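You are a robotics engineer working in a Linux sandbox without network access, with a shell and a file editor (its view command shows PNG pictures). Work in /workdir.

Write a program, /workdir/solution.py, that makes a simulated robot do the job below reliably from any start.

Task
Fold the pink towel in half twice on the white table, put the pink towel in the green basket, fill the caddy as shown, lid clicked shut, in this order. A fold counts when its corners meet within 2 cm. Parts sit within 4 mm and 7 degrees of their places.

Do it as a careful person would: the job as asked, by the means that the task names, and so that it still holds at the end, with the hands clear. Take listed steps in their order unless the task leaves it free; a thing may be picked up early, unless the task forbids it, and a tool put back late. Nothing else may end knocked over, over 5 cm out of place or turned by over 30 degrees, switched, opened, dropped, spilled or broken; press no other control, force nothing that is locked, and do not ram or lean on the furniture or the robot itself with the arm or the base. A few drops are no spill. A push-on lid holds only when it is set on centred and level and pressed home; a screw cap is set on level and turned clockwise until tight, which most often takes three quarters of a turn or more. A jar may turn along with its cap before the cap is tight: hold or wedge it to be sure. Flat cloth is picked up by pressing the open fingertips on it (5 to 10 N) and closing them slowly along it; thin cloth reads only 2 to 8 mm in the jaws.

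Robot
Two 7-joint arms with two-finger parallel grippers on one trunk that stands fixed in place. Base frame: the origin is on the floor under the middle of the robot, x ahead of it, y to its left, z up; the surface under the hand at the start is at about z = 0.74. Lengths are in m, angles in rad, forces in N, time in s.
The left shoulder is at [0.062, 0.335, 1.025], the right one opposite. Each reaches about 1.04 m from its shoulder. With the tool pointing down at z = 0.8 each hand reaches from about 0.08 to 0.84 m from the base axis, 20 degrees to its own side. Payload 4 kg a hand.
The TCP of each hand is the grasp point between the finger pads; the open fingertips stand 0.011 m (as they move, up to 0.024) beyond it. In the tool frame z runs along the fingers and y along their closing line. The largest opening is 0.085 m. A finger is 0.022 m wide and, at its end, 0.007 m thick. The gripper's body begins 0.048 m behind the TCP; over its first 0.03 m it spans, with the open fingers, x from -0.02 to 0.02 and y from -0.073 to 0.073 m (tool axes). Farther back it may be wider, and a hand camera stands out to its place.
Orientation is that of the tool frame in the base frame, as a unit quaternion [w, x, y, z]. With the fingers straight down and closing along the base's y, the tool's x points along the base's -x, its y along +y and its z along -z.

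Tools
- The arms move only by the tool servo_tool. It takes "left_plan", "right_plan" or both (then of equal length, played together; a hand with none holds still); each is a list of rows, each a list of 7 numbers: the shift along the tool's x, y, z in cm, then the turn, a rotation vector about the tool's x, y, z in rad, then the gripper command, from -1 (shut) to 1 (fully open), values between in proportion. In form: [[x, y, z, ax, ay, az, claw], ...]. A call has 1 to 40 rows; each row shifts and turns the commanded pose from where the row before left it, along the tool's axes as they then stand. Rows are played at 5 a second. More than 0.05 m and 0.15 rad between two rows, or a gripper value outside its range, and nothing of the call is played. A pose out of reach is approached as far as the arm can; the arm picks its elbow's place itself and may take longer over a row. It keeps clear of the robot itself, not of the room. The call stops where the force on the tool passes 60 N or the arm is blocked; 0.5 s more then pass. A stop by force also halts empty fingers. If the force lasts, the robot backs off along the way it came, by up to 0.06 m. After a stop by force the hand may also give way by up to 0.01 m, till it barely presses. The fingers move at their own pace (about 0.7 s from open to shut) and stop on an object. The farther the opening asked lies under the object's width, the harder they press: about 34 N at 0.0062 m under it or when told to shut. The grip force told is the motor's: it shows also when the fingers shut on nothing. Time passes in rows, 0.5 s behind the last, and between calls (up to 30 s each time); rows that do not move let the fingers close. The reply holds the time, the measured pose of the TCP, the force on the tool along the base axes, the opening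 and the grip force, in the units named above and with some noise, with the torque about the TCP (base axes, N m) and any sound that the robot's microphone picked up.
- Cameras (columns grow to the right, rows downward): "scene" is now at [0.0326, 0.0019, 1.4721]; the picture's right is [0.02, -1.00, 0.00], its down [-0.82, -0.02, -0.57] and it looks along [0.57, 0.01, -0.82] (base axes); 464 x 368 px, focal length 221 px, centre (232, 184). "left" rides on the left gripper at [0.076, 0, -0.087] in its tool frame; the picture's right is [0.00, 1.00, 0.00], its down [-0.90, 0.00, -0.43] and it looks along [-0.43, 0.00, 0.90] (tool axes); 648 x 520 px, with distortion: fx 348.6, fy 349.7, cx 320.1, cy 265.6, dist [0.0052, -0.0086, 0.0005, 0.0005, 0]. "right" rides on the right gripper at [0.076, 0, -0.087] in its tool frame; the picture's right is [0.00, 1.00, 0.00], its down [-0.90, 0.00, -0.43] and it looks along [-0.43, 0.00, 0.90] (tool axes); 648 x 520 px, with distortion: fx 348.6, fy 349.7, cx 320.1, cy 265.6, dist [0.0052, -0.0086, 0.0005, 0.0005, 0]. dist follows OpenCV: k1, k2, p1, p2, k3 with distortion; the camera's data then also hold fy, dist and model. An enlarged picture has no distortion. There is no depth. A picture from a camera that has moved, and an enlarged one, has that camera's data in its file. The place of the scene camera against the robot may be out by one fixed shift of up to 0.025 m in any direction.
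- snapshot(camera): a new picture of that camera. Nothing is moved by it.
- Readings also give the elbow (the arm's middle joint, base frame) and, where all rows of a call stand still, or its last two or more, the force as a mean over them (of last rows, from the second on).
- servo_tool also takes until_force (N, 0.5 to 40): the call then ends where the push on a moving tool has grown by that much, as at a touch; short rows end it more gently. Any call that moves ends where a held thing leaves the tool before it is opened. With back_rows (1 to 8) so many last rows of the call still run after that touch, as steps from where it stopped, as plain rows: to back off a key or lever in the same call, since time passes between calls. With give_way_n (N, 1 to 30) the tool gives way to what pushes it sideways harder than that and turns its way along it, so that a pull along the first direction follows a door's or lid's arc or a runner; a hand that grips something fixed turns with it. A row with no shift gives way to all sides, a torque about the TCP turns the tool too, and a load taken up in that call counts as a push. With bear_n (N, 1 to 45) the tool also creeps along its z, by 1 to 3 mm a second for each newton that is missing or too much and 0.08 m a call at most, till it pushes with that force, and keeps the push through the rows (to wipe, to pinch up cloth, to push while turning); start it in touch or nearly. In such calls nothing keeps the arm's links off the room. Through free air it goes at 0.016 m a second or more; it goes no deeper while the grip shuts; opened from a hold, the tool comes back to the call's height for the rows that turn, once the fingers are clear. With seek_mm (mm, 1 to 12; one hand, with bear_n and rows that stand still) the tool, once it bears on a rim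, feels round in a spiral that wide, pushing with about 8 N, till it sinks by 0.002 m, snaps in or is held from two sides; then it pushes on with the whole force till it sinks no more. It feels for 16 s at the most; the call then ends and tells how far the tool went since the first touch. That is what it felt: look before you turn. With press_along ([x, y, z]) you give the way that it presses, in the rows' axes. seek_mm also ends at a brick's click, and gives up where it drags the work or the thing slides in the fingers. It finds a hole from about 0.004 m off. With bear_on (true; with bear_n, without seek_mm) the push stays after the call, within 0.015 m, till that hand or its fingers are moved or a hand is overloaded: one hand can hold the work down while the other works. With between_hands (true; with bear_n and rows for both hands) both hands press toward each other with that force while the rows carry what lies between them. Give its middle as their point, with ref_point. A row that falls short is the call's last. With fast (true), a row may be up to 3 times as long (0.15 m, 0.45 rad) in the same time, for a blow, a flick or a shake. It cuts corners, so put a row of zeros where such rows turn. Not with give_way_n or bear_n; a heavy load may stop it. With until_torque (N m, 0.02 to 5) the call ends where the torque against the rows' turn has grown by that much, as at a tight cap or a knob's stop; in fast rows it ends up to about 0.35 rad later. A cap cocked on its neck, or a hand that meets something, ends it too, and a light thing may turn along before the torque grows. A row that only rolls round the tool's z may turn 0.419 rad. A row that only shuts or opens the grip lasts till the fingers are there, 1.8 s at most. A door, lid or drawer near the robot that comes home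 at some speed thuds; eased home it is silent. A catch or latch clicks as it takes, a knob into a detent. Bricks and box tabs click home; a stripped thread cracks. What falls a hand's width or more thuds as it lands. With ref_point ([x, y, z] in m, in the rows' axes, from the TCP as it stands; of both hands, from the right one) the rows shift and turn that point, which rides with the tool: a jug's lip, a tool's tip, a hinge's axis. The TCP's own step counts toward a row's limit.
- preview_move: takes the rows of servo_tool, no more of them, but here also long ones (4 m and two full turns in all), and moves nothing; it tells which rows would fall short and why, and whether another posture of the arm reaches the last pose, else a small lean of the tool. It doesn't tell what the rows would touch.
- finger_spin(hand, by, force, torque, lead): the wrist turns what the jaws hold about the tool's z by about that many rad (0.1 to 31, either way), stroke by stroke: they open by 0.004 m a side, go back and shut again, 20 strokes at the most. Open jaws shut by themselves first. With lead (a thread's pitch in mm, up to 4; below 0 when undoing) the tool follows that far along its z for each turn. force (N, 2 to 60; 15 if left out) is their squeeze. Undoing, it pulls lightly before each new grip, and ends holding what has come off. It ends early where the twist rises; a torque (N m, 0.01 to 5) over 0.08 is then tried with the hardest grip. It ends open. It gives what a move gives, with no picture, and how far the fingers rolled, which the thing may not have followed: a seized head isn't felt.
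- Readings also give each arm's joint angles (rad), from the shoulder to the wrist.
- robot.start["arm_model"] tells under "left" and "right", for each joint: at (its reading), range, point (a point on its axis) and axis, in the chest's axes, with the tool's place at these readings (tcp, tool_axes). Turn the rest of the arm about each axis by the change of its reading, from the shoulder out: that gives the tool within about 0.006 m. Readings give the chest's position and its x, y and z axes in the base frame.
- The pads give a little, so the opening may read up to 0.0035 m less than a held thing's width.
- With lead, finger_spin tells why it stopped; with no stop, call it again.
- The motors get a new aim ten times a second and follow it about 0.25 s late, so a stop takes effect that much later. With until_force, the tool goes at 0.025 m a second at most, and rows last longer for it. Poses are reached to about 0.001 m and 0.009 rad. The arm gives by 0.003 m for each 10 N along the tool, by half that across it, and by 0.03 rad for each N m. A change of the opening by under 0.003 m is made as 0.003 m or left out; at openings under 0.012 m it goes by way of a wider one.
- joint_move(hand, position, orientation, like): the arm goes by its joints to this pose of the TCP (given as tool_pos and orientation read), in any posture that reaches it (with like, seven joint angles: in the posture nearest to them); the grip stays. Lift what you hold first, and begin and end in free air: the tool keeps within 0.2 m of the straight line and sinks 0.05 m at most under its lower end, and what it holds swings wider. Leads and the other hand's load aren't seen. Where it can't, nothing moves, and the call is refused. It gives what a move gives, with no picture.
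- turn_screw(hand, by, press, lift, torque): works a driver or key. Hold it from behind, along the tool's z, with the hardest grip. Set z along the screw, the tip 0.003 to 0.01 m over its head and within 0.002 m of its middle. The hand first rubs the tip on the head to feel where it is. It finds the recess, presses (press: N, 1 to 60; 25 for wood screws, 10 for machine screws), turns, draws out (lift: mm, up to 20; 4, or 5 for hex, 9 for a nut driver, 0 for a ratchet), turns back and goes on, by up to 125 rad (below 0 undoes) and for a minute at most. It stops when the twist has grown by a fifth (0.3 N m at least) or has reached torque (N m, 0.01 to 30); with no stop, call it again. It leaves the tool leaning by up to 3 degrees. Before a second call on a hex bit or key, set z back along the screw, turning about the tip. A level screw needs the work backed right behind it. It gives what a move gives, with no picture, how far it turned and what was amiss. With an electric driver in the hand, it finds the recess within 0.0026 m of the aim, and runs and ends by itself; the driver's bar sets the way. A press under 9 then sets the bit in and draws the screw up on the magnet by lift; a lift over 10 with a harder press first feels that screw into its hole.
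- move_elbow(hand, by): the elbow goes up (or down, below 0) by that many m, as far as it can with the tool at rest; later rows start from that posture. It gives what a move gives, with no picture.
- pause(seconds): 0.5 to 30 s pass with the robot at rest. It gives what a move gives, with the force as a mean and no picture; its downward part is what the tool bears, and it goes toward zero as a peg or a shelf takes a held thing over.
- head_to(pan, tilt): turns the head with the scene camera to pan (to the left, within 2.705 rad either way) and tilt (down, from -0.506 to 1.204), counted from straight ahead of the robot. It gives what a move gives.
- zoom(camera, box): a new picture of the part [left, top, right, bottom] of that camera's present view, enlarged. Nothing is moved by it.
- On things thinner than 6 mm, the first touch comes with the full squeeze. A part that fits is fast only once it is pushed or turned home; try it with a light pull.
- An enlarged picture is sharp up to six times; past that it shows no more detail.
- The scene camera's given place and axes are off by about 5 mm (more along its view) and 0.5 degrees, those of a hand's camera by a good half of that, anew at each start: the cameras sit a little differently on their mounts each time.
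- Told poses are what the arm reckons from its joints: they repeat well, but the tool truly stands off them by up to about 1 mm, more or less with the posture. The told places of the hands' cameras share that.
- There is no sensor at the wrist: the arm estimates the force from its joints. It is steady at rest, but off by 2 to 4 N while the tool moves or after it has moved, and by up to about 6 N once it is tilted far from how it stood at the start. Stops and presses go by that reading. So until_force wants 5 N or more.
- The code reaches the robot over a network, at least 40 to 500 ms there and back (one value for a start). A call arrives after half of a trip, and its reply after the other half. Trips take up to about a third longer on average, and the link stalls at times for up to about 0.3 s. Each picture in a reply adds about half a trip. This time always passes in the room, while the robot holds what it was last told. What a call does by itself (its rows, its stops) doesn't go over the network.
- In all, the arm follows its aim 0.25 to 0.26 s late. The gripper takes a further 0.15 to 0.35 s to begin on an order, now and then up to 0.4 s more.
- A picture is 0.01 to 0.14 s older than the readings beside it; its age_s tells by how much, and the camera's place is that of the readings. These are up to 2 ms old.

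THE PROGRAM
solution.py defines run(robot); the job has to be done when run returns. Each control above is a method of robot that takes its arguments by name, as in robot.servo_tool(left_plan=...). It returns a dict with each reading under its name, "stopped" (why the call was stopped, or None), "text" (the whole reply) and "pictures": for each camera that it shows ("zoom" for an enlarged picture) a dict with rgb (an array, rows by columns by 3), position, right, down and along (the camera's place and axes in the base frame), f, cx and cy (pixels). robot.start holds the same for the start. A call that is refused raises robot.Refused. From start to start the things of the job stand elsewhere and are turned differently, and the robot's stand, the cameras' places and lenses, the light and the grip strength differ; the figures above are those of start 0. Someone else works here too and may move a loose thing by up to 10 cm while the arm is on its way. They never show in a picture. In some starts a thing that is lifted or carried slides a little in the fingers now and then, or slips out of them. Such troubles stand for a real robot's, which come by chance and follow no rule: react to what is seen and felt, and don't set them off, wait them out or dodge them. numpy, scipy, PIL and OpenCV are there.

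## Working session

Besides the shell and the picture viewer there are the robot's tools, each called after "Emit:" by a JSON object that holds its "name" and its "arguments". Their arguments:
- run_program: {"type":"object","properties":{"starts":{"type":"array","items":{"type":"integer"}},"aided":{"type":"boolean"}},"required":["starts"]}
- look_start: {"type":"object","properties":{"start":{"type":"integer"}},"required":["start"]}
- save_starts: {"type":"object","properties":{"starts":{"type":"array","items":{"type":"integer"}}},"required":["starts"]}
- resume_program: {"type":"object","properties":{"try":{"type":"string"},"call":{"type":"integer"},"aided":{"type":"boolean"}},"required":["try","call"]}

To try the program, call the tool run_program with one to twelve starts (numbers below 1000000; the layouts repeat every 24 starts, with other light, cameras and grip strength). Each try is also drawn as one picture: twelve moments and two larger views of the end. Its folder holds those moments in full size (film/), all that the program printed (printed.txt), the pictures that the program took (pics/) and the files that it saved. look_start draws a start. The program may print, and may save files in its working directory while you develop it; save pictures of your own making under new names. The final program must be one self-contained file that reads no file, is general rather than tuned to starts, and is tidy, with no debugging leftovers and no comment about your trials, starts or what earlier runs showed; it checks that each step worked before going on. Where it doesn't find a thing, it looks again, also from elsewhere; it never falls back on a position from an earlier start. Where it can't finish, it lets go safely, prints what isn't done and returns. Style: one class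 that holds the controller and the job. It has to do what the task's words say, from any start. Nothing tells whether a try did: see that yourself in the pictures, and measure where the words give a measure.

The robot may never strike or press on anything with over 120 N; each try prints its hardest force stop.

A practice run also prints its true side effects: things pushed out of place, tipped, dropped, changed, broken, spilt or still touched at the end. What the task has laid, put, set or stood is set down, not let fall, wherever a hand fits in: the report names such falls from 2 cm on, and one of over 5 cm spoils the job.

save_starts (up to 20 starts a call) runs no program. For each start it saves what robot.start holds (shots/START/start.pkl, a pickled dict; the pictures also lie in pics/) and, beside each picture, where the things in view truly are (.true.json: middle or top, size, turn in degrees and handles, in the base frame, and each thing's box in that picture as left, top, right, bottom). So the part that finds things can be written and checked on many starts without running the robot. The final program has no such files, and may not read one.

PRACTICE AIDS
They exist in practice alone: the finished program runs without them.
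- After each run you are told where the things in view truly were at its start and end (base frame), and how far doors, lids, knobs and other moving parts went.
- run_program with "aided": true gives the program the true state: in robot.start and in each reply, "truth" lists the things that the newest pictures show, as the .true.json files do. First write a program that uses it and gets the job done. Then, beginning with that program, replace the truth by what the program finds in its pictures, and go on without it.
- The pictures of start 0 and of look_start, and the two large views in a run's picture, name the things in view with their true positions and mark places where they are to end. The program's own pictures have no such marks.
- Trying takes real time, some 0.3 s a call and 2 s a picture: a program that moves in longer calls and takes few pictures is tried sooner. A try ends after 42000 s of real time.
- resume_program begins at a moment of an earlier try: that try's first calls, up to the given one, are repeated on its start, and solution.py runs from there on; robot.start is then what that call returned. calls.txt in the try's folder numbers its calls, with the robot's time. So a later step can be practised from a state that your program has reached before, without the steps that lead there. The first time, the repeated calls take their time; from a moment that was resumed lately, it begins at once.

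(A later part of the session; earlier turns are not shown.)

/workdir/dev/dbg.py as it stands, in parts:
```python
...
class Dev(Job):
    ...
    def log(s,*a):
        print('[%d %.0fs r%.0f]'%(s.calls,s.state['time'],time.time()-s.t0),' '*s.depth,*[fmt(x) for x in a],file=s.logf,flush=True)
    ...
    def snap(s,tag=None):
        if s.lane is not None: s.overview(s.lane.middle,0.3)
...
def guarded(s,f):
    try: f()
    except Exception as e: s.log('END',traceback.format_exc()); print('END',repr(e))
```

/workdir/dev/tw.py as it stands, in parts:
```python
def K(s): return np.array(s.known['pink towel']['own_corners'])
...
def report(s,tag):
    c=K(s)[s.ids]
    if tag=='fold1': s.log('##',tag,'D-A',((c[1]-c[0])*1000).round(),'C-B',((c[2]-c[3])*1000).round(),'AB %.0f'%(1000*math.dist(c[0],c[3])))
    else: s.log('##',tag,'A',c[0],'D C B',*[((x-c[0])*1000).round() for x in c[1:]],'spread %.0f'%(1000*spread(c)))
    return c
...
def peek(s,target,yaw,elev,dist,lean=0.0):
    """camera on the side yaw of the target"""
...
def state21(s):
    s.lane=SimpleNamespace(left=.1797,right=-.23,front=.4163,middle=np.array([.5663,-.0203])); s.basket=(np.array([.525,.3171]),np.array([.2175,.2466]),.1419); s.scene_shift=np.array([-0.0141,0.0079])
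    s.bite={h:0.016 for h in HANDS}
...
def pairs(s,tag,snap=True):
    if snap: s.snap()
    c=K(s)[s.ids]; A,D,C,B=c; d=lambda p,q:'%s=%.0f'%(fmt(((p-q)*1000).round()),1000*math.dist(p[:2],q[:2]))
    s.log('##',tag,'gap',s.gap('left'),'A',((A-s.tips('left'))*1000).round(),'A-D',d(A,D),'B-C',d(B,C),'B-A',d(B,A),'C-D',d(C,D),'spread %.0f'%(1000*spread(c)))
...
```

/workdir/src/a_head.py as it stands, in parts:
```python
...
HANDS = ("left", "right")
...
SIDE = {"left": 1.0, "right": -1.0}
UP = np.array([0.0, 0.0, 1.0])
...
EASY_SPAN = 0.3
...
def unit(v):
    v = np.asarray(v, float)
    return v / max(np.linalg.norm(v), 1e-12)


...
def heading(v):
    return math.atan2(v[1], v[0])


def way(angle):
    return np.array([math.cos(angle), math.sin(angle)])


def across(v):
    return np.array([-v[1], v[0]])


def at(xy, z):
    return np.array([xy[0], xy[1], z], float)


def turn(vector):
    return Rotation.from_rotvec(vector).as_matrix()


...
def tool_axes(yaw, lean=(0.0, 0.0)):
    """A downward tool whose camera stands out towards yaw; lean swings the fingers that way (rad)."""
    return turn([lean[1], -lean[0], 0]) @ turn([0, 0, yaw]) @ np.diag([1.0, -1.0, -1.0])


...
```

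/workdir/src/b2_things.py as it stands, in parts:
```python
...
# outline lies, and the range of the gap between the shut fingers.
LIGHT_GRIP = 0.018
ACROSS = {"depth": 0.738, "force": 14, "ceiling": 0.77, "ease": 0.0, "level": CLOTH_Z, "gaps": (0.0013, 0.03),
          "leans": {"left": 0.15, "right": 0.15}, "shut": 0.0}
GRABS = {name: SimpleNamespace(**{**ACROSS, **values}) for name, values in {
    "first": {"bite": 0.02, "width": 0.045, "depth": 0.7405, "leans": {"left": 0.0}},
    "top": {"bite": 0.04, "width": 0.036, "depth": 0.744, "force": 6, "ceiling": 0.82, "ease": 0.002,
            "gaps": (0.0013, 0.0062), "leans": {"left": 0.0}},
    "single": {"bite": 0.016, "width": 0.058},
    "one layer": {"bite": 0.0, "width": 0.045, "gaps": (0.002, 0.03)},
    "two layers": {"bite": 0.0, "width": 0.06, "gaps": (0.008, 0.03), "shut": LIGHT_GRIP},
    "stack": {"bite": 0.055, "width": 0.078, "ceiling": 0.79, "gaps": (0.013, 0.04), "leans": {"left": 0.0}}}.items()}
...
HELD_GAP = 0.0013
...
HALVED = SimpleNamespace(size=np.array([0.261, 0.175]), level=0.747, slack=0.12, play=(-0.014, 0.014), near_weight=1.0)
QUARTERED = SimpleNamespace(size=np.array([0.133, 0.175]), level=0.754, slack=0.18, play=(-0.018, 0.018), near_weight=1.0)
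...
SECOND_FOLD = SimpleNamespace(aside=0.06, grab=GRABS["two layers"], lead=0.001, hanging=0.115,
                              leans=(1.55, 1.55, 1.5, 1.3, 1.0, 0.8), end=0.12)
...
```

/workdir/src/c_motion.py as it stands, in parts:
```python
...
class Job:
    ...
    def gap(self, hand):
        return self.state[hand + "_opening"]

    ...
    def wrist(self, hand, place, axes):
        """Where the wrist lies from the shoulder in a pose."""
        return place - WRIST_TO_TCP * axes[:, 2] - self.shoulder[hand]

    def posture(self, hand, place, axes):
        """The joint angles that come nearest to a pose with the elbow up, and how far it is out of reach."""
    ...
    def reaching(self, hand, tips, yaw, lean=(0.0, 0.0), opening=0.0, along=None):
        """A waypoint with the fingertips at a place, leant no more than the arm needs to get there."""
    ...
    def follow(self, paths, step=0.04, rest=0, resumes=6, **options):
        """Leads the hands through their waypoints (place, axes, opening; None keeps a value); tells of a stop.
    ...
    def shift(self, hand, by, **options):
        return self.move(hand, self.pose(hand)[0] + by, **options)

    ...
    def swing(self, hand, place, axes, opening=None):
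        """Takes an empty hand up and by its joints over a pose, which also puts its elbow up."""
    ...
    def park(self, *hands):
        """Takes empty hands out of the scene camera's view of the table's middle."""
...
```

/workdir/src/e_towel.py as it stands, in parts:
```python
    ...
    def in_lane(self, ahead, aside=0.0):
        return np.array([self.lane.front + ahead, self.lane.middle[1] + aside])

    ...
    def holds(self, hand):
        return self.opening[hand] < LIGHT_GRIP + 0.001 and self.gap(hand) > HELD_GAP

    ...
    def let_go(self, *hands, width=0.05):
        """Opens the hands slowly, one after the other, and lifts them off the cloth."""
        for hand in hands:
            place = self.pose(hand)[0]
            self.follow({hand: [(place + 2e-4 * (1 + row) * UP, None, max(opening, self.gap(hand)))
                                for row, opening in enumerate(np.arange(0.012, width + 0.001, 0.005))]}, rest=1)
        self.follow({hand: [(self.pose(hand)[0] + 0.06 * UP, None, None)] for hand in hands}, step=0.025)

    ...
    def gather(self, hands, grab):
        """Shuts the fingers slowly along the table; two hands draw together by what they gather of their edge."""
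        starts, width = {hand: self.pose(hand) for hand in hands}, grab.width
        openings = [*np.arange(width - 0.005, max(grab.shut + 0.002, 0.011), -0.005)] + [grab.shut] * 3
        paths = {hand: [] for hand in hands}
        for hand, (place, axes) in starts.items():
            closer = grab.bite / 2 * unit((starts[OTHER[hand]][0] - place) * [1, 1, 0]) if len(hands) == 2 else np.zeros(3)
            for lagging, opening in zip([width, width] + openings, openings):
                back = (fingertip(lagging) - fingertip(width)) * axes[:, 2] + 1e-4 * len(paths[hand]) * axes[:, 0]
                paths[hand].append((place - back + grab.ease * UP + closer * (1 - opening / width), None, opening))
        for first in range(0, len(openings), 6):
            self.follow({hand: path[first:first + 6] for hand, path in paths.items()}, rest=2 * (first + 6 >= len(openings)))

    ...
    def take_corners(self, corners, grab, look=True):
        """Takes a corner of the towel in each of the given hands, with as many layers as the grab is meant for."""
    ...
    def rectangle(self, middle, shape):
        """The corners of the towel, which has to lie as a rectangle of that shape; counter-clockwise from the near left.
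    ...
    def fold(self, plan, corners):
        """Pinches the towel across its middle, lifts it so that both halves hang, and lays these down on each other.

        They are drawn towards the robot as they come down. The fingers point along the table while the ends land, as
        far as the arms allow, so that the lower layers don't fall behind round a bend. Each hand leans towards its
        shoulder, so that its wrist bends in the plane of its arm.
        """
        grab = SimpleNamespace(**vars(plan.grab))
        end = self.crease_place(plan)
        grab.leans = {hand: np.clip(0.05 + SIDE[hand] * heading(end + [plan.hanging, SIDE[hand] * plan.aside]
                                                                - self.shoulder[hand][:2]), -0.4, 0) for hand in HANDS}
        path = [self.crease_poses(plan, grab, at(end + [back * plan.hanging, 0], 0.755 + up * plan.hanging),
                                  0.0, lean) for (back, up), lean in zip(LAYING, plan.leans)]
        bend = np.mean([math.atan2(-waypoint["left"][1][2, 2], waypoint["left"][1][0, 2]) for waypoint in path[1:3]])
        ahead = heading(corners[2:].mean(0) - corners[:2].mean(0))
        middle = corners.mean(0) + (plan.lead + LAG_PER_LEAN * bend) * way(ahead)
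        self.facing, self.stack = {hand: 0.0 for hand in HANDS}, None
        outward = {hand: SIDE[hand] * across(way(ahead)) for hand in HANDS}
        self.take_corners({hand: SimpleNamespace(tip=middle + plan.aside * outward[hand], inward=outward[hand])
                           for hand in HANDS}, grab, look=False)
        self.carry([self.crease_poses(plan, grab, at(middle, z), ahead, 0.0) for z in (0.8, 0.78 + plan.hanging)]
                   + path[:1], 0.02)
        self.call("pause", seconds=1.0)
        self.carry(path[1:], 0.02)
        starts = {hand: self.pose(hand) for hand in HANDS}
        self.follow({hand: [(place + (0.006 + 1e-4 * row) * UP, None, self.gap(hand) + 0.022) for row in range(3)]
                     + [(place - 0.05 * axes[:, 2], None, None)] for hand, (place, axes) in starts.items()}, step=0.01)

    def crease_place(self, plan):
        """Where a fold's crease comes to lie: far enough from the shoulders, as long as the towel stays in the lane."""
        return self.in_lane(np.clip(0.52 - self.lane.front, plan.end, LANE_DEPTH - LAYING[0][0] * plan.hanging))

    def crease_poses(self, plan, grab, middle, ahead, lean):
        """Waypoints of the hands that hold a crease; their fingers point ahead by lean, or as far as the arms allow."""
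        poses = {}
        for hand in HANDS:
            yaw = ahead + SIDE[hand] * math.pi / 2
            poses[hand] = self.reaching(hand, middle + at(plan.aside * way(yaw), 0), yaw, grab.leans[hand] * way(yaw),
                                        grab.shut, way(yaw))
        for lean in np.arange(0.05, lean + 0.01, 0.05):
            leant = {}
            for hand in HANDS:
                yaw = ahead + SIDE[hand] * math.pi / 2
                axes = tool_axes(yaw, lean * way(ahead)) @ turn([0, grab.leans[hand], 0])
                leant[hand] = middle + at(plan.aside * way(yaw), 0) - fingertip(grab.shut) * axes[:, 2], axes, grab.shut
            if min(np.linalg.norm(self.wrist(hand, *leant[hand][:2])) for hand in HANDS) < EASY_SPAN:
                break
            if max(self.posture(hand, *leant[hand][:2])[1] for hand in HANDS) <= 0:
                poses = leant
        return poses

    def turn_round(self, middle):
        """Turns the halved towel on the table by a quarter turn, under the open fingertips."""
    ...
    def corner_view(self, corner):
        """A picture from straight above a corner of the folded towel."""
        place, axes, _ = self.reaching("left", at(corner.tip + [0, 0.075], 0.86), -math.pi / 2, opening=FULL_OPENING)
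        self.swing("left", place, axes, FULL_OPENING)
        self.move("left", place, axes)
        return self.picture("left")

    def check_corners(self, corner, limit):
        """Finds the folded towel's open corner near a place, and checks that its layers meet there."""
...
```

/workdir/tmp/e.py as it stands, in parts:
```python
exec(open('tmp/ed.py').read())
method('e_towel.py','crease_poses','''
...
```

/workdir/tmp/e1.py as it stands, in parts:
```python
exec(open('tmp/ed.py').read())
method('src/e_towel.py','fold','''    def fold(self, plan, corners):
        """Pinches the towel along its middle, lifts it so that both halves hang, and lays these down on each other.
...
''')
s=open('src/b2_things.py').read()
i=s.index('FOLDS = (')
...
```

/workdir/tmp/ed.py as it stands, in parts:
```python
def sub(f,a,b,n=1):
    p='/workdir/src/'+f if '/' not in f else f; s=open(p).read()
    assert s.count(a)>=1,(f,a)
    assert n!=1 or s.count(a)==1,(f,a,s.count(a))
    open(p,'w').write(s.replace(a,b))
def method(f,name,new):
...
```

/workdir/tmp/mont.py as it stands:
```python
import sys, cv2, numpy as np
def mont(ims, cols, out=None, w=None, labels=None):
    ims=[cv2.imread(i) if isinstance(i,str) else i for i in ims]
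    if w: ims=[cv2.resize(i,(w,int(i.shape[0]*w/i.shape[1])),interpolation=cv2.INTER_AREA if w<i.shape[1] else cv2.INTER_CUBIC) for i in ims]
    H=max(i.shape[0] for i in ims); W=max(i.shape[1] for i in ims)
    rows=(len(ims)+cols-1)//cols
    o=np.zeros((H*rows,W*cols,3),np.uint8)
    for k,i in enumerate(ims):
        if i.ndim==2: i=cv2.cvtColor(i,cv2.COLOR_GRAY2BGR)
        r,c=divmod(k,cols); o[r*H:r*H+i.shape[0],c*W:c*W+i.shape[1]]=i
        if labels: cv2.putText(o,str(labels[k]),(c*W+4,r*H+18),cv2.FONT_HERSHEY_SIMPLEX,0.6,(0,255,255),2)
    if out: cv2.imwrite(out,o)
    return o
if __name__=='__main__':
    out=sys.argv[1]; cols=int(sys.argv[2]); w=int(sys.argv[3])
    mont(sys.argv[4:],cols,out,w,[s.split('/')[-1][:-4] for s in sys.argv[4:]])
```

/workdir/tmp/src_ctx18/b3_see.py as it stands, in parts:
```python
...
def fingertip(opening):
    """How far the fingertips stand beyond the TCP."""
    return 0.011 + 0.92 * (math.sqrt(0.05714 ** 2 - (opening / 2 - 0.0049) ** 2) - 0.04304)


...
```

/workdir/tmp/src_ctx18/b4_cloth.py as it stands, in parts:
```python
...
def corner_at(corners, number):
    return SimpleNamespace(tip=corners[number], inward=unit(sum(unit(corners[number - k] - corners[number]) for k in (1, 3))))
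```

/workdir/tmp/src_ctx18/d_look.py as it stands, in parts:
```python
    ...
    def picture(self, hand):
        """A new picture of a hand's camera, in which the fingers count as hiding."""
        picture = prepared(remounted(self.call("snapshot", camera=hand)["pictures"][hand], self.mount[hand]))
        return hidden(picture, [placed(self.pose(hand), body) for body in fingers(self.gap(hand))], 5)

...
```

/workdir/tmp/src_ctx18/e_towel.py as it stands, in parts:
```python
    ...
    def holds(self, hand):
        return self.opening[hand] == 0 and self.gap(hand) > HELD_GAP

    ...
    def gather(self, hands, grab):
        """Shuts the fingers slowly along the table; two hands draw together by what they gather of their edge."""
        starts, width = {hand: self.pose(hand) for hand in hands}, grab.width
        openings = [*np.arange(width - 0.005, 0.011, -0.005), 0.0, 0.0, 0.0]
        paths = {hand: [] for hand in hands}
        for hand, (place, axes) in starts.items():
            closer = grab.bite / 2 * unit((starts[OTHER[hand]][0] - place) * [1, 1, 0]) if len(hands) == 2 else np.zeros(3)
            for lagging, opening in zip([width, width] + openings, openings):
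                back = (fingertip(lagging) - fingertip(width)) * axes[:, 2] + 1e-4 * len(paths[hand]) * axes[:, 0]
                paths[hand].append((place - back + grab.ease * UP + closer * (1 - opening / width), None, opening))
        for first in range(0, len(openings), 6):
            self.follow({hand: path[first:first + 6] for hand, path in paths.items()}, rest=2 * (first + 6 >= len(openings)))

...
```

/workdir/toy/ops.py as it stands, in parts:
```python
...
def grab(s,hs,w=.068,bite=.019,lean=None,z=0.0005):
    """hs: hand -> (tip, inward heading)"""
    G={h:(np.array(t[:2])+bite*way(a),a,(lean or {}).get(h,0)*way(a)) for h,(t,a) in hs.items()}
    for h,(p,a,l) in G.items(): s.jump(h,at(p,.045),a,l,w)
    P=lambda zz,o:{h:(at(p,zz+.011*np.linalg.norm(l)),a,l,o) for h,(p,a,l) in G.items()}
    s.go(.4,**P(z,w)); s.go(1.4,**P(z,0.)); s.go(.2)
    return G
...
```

View /workdir/tmp/m.png

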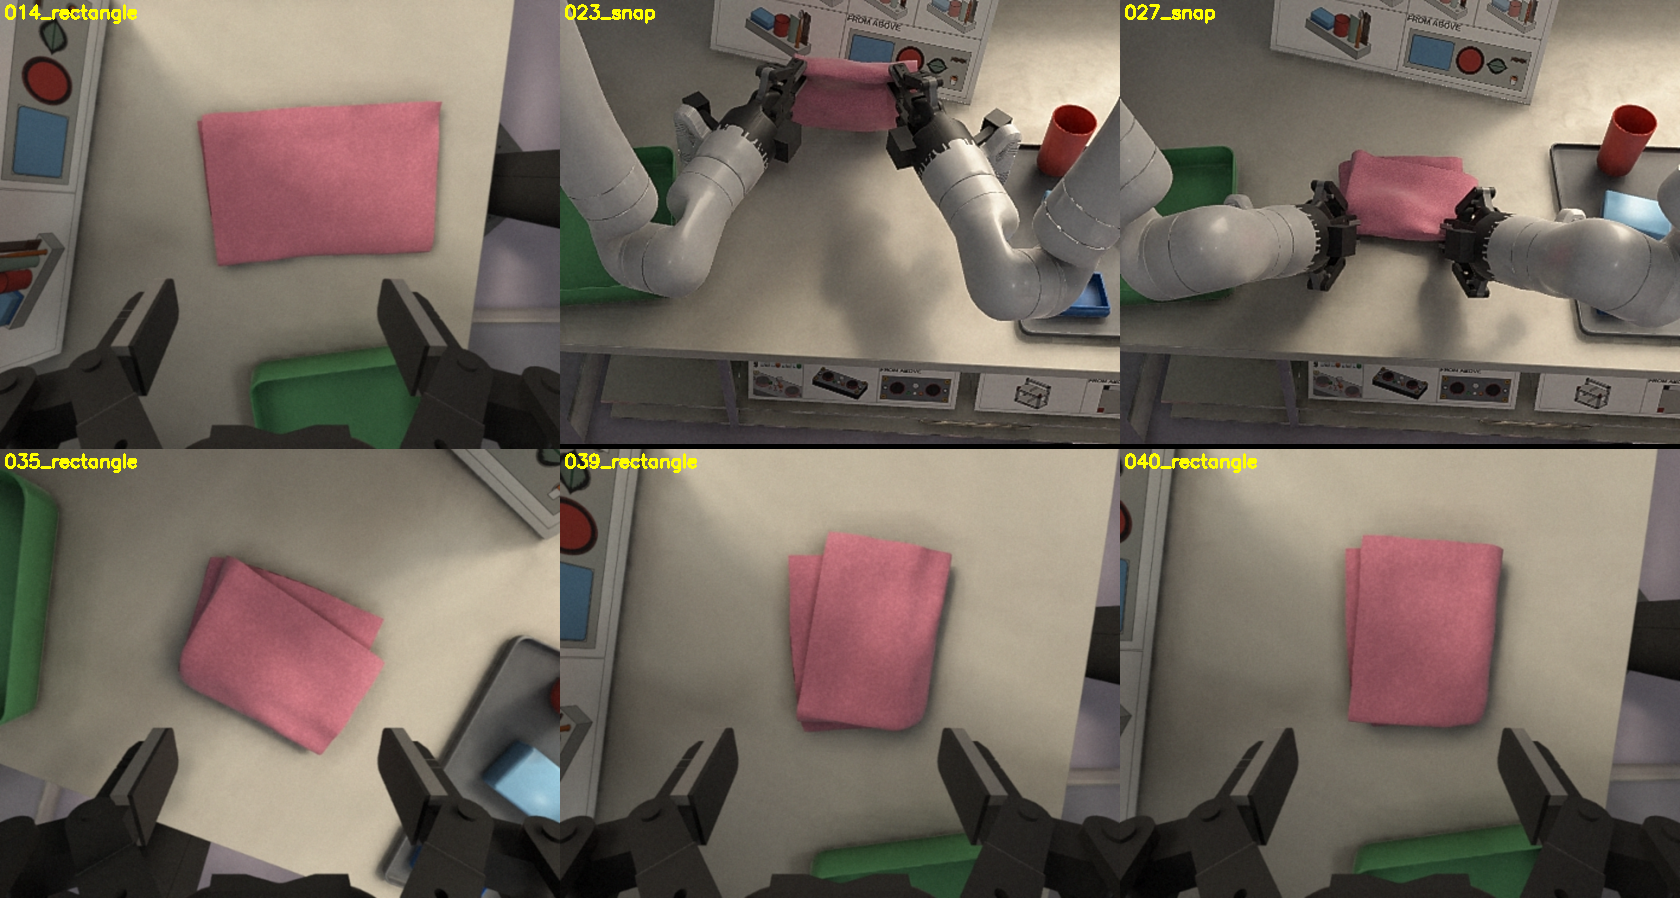

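```bash
cd /workdir
python3 - <<'E'
exec(open('tmp/ed.py').read())
sub('src/e_towel.py','openings = [*np.arange(width - 0.005, max(grab.shut + 0.002, 0.011), -0.005)] + [grab.shut] * 3','openings = [*np.arange(width - 0.005, 0.011, -0.005), 0.0, 0.0, 0.0]')
sub('src/e_towel.py','return self.opening[hand] < LIGHT_GRIP + 0.001 and self.gap(hand) > HELD_GAP','return self.opening[hand] == 0 and self.gap(hand) > HELD_GAP')
sub('src/b2_things.py','LIGHT_GRIP = 0.018\n','')
sub('src/b2_things.py',', "shut": LIGHT_GRIP}','}')
sub('src/b2_things.py',', "shut": 0.0}','}')
method('src/e_towel.py','crease_poses','''    def crease_poses(self, plan, grab, middle, ahead, lean):
        """Waypoints of the hands that hold a crease; their fingers point ahead by lean, or as far as the arms allow."""
        yaws = {hand: ahead + SIDE[hand] * math.pi / 2 for hand in HANDS}
        tips = {hand: middle + at(plan.aside * way(yaws[hand]), 0) for hand in HANDS}
        poses = {hand: self.reaching(hand, tips[hand], yaw, grab.leans[hand] * way(yaw), along=way(yaw))
                 for hand, yaw in yaws.items()}
        for lean in np.arange(0.05, lean + 0.01, 0.05):
            axes = {hand: tool_axes(yaws[hand], lean * way(ahead)) @ turn([0, grab.leans[hand], 0]) for hand in HANDS}
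            leant = {hand: (tips[hand] - fingertip(0) * axes[hand][:, 2], axes[hand], 0.0) for hand in HANDS}
            if min(np.linalg.norm(self.wrist(hand, *leant[hand][:2])) for hand in HANDS) < EASY_SPAN:
                break
            if max(self.posture(hand, *leant[hand][:2])[1] for hand in HANDS) <= 0:
                poses = leant
        return poses
''')
E
cat > dev/t9.py <<'E'
def run(robot):
    s=Dev(robot); state21(s)
    def job():
        s.snap(); c=K(s)
        o=np.argsort(-c[:,1]); l=sorted(o[:2],key=lambda i:c[i,2]); a=l[0]; s.ids=[a,3-a,3-(a^1),a^1]
        middle=s.in_lane(0.152); s.turn_round(middle); corners=s.rectangle(middle,HALVED); report(s,'fold1')
        s.fold(SECOND_FOLD,corners)
        try: r=s.rectangle(s.crease_place(SECOND_FOLD)+[0.05,0],QUARTERED)
        finally: pairs(s,'fold2',False)
        ahead=unit(r[2]-r[1]); left=across(ahead); yaw=heading(ahead)
        def post(hand,off,z):
            p=(r[1]-ahead*(0.011+off) if hand=='left' else r[2]+ahead*(0.011+off))+0.04*left
            return s.reaching(hand,at(p,z),yaw+math.pi*(hand=='left'),opening=0.035)
        for h in HANDS: s.swing(h,*post(h,0.03,0.85))
        s.follow({h:[post(h,0.015,0.85),post(h,0.012,0.77)] for h in HANDS})
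        s.follow({h:[post(h,0.012,0.7415)] for h in HANDS},step=0.005,until_force=8)
        s.log('tips',s.tips('left'),s.tips('right'))
        for d in (0.004,0.008,0.012,0.016):
            s.follow({h:[post(h,-d,0.7415)] for h in HANDS},step=0.003,rest=1)
            pairs(s,'in %.3f'%d); s.picture('right')
            s.follow({h:[post(h,0.008,0.7415)] for h in HANDS},step=0.004,rest=1)
            pairs(s,'out %.3f'%d)
        s.follow({h:[post(h,0.015,0.77),post(h,0.03,0.86)] for h in HANDS})
        s.park('right')
        c=s.check_corners(corner_at(r,2),0.02); pairs(s,'squared',False)
        peek(s,at(c.tip+0.008*c.inward,0.755),heading(-c.inward),0.7,0.2,0.35)
        A,D,C,B=K(s)[s.ids]
        if np.linalg.norm((A-D)[:2])>0.011:
            top=SimpleNamespace(**{**vars(GRABS['top']),'bite':0.035})
            s.facing['left']=math.pi
            s.take_corners({'left':SimpleNamespace(tip=D[:2],inward=c.inward)},top,look=False); pairs(s,'pinched')
            s.shift('left',at(0.6*(A-D)[:2],0.008),step=0.004); s.shift('left',-0.006*UP,step=0.004); pairs(s,'moved')
            s.let_go('left',width=0.041); s.corner_view(c); pairs(s,'nudged',False)
            peek(s,at(c.tip+0.008*c.inward,0.755),heading(-c.inward),0.7,0.2,0.35)
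    guarded(s,job)
E
dev/build.sh dev/tw.py dev/t9.py && python3 tmp/names.py
```

```text
undefined set()
unknown attrs set()
unused {'state0', 'on_plane', 'watch_folds', 'RUN', 'state9', 'framed', 'TAG', 'top_view', 'name_corners'} {'work'}
```

Emit:
{"name": "resume_program", "arguments": {"try": "068_start21", "call": 133, "aided": true}}

```text
start 21: the program ran to its end; ended at 566 s after 101 calls; force stops 0; side effects: none; picture: runs/076_start21/film.png
truly, at the start (base frame, m): pink towel middle [0.563, -0.029, 0.757], its own corners [[0.592, -0.018, 0.743], [0.5, 0.065, 0.744], [0.497, -0.156, 0.743], [0.674, -0.138, 0.745]], 43% lying open; white table top [0.78, -0.31, 0.74], turned -90.0 degrees; green basket top [0.527, 0.315, 0.744], turned -82.0 degrees; wash caddy middle [0.687, 0.014, 0.758], turned 101.0 degrees; blue soap dish middle [0.465, -0.299, 0.754], turned -89.0 degrees; yellow soap middle [0.466, -0.412, 0.757], turned -89.0 degrees; red tooth mug middle [0.679, -0.319, 0.788], turned 158.0 degrees; toothpaste tube middle [0.52, -0.183, 0.802], turned 123.0 degrees; wooden comb middle [0.614, -0.412, 0.819], turned -89.0 degrees; orange toothbrush middle [0.668, -0.427, 0.833], turned -89.0 degrees; soap dish lid middle [0.578, -0.326, 0.755], turned 76.0 degrees; green basket middle [0.527, 0.315, 0.76], turned -82.0 degrees; grey toiletries tray middle [0.56, -0.353, 0.762], turned -89.0 degrees
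truly, at the end (base frame, m): pink towel middle [0.585, -0.019, 0.751], its own corners [[0.644, -0.095, 0.743], [0.639, -0.104, 0.755], [0.659, -0.087, 0.75], [0.657, -0.087, 0.744]], 28% lying open; white table top [0.78, -0.31, 0.74], turned -90.0 degrees; wash caddy middle [0.487, -0.687, 0.758], turned -90.0 degrees; blue soap dish middle [0.465, -0.299, 0.754], turned -89.0 degrees; yellow soap middle [0.466, -0.412, 0.757], turned -89.0 degrees; red tooth mug middle [0.679, -0.319, 0.788], turned 158.0 degrees; toothpaste tube middle [0.633, -0.613, 0.802], turned 90.0 degrees; wooden comb middle [0.614, -0.412, 0.819], turned -89.0 degrees; orange toothbrush middle [0.668, -0.427, 0.833], turned -89.0 degrees; soap dish lid middle [0.578, -0.326, 0.755], turned 76.0 degrees; grey toiletries tray middle [0.56, -0.353, 0.762], turned -89.0 degrees; wash caddy leaflet middle [0.937, -0.035, 0.873], turned -105.0 degrees
```

```bash
cd /workdir; grep -v TOWEL runs/076_start21/log.txt | cut -c1-220; ls runs/076_start21/my | grep png | tr '\n' ' '
```

```text
[2 344s r5]  turn_round [0.5683 -0.0203]
[14 380s r227]  rectangle ([0.4289 0.0573] [0.4463 -0.1169] [0.706 -0.0909] [0.6886 0.0832]) sides [0.261 0.175 0.261 0.175]
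[14 380s r227]  ## fold1 D-A [-7 -6 4] C-B [-9 -1 11] AB 254
[14 380s r227]  fold <> A
[21 408s r498]    gather (0.0092 0.0124) ([0.5655 0.0413 0.7483] [0.5752 -0.0737 0.7495])
[21 408s r498]   take_corners gaps (0.0092 0.0124) bite (0 0) shift [-0.0141 0.0079]
[22 413s r653]   carry (0.008 0.0115) ([0.7045 0.0388 0.8757] [0.7043 -0.0794 0.8748])
[24 419s r784]   carry (0.008 0.0107) ([0.5404 0.0386 0.7573] [0.5369 -0.0795 0.7562])
[36 449s r915]  rectangle ([0.5126 0.062] [0.5157 -0.113] [0.6487 -0.1106] [0.6455 0.0644]) sides [0.133 0.175 0.133 0.175]
[36 449s r915]  ## fold2 gap 0.0853 A [49 -104 -170] A-D [22 16 -2]=27 B-C [12 6 5]=13 B-A [-4 -2 -5]=4 C-D [6 8 -12]=10 spread 27
[44 468s r973]  tips [0.4917 -0.0733 0.7405] [0.6703 -0.07 0.7404]
[46 470s r998]  ## in 0.004 gap 0.0353 A [133 -24 14] A-D [10 15 -12]=18 B-C [5 6 5]=8 B-A [0 -1 -7]=1 C-D [5 8 -24]=9 spread 18
[49 473s r1028]  ## out 0.004 gap 0.0353 A [154 -21 10] A-D [19 16 -3]=25 B-C [11 7 3]=13 B-A [-2 -2 -6]=3 C-D [6 7 -12]=9 spread 25
[51 476s r1055]  ## in 0.008 gap 0.0353 A [126 -24 14] A-D [9 15 -15]=17 B-C [4 6 3]=7 B-A [-1 -1 -6]=1 C-D [4 8 -24]=9 spread 17
[54 479s r1086]  ## out 0.008 gap 0.0353 A [153 -23 9] A-D [21 16 -4]=26 B-C [11 7 2]=13 B-A [-2 -1 -6]=2 C-D [8 8 -12]=11 spread 26
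[56 482s r1115]  ## in 0.012 gap 0.0353 A [117 -25 12] A-D [10 14 -15]=17 B-C [4 6 2]=7 B-A [-2 0 -6]=2 C-D [4 8 -23]=9 spread 17
[59 485s r1156]  ## out 0.012 gap 0.0353 A [150 -24 9] A-D [20 15 -4]=25 B-C [12 8 2]=14 B-A [-1 0 -6]=1 C-D [7 7 -12]=10 spread 25
[61 488s r1193]  ## in 0.016 gap 0.0353 A [109 -25 11] A-D [10 15 -15]=18 B-C [5 7 1]=9 B-A [-2 0 -6]=2 C-D [3 8 -22]=9 spread 18
[64 491s r1214]  ## out 0.016 gap 0.0353 A [147 -23 8] A-D [20 16 -7]=26 B-C [12 7 1]=14 B-A [-2 -1 -5]=2 C-D [6 8 -13]=10 spread 26
[72 510s r1261]  check_corners <tip=[0.6431 -0.1127] inward=[-0.6609 0.7505]>
[72 510s r1261]  ## squared gap 0.0853 A [-6 -62 -113] A-D [20 16 -7]=26 B-C [12 7 1]=14 B-A [-2 -1 -5]=2 C-D [6 8 -13]=10 spread 26
[79 522s r1311]   > servo_tool stopped in row 8 (left hand): the force on the tool changed by as much as was asked; the commanded pose now li
[81 526s r1378]   gather (0) ([0.6005 -0.0872 0.7567])
[81 526s r1378]   let_go left
[86 536s r1463]   > servo_tool stopped in row 7 (left hand): the force on the tool changed by as much as was asked; the commanded pose now li
[88 546s r1585]   gather (0.0048) ([0.5979 -0.0829 0.7554])
[88 546s r1585]  take_corners gaps (0.0048) bite (0.039) shift [-0.0141 0.0079]
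[89 546s r1590]  ## pinched gap 0.0048 A [45 -19 -7] A-D [16 14 -15]=21 B-C [9 7 0]=11 B-A [-2 0 -5]=2 C-D [5 7 -20]=9 spread 21
[92 549s r1626]  ## moved gap 0.0044 A [47 -17 -6] A-D [15 14 -8]=21 B-C [11 9 2]=14 B-A [-2 1 -6]=2 C-D [2 6 -16]=6 spread 21
[92 549s r1626]  let_go left
[99 563s r1700]  ## nudged gap 0.0848 A [16 -49 -111] A-D [20 17 -5]=26 B-C [13 8 1]=15 B-A [-2 0 -6]=2 C-D [5 9 -12]=10 spread 26
002_snap.png 011_rectangle.png 014_rectangle.png 032_rectangle.png 036_rectangle.png 046_snap.png 047_job.png 049_snap.png 051_snap.png 052_job.png 054_snap.png 056_snap.png 057_job.png 059_snap.png 061_snap.png 062_job.png 064_snap.png 072_corner_view.png 074_peek.png 089_snap.png 092_snap.png 099_corner_view.png 101_peek.png 
```

```bash
cd /workdir
ls runs/07[2356]_*/my/*peek.png runs/07[2356]_*/my/*corner_view.png | tr '\n' ' '; python3 tmp/mont.py tmp/m.png 4 470 $(ls runs/07[36]_*/my/*peek.png)
```

```text
runs/072_start21/my/044_corner_view.png runs/073_start0/my/246_corner_view.png runs/073_start0/my/248_peek.png runs/073_start0/my/266_corner_view.png runs/073_start0/my/268_peek.png runs/073_start13/my/323_corner_view.png runs/073_start13/my/325_peek.png runs/073_start13/my/343_corner_view.png runs/073_start13/my/345_peek.png runs/073_start17/my/176_corner_view.png runs/073_start17/my/178_peek.png runs/073_start17/my/196_corner_view.png runs/073_start17/my/198_peek.png runs/073_start18/my/256_corner_view.png runs/073_start18/my/258_peek.png runs/073_start18/my/284_corner_view.png runs/073_start18/my/286_peek.png runs/073_start22/my/139_corner_view.png runs/073_start22/my/141_peek.png runs/073_start22/my/159_corner_view.png runs/073_start22/my/161_peek.png runs/076_start21/my/072_corner_view.png runs/076_start21/my/074_peek.png runs/076_start21/my/099_corner_view.png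 runs/076_start21/my/101_peek.png 
```

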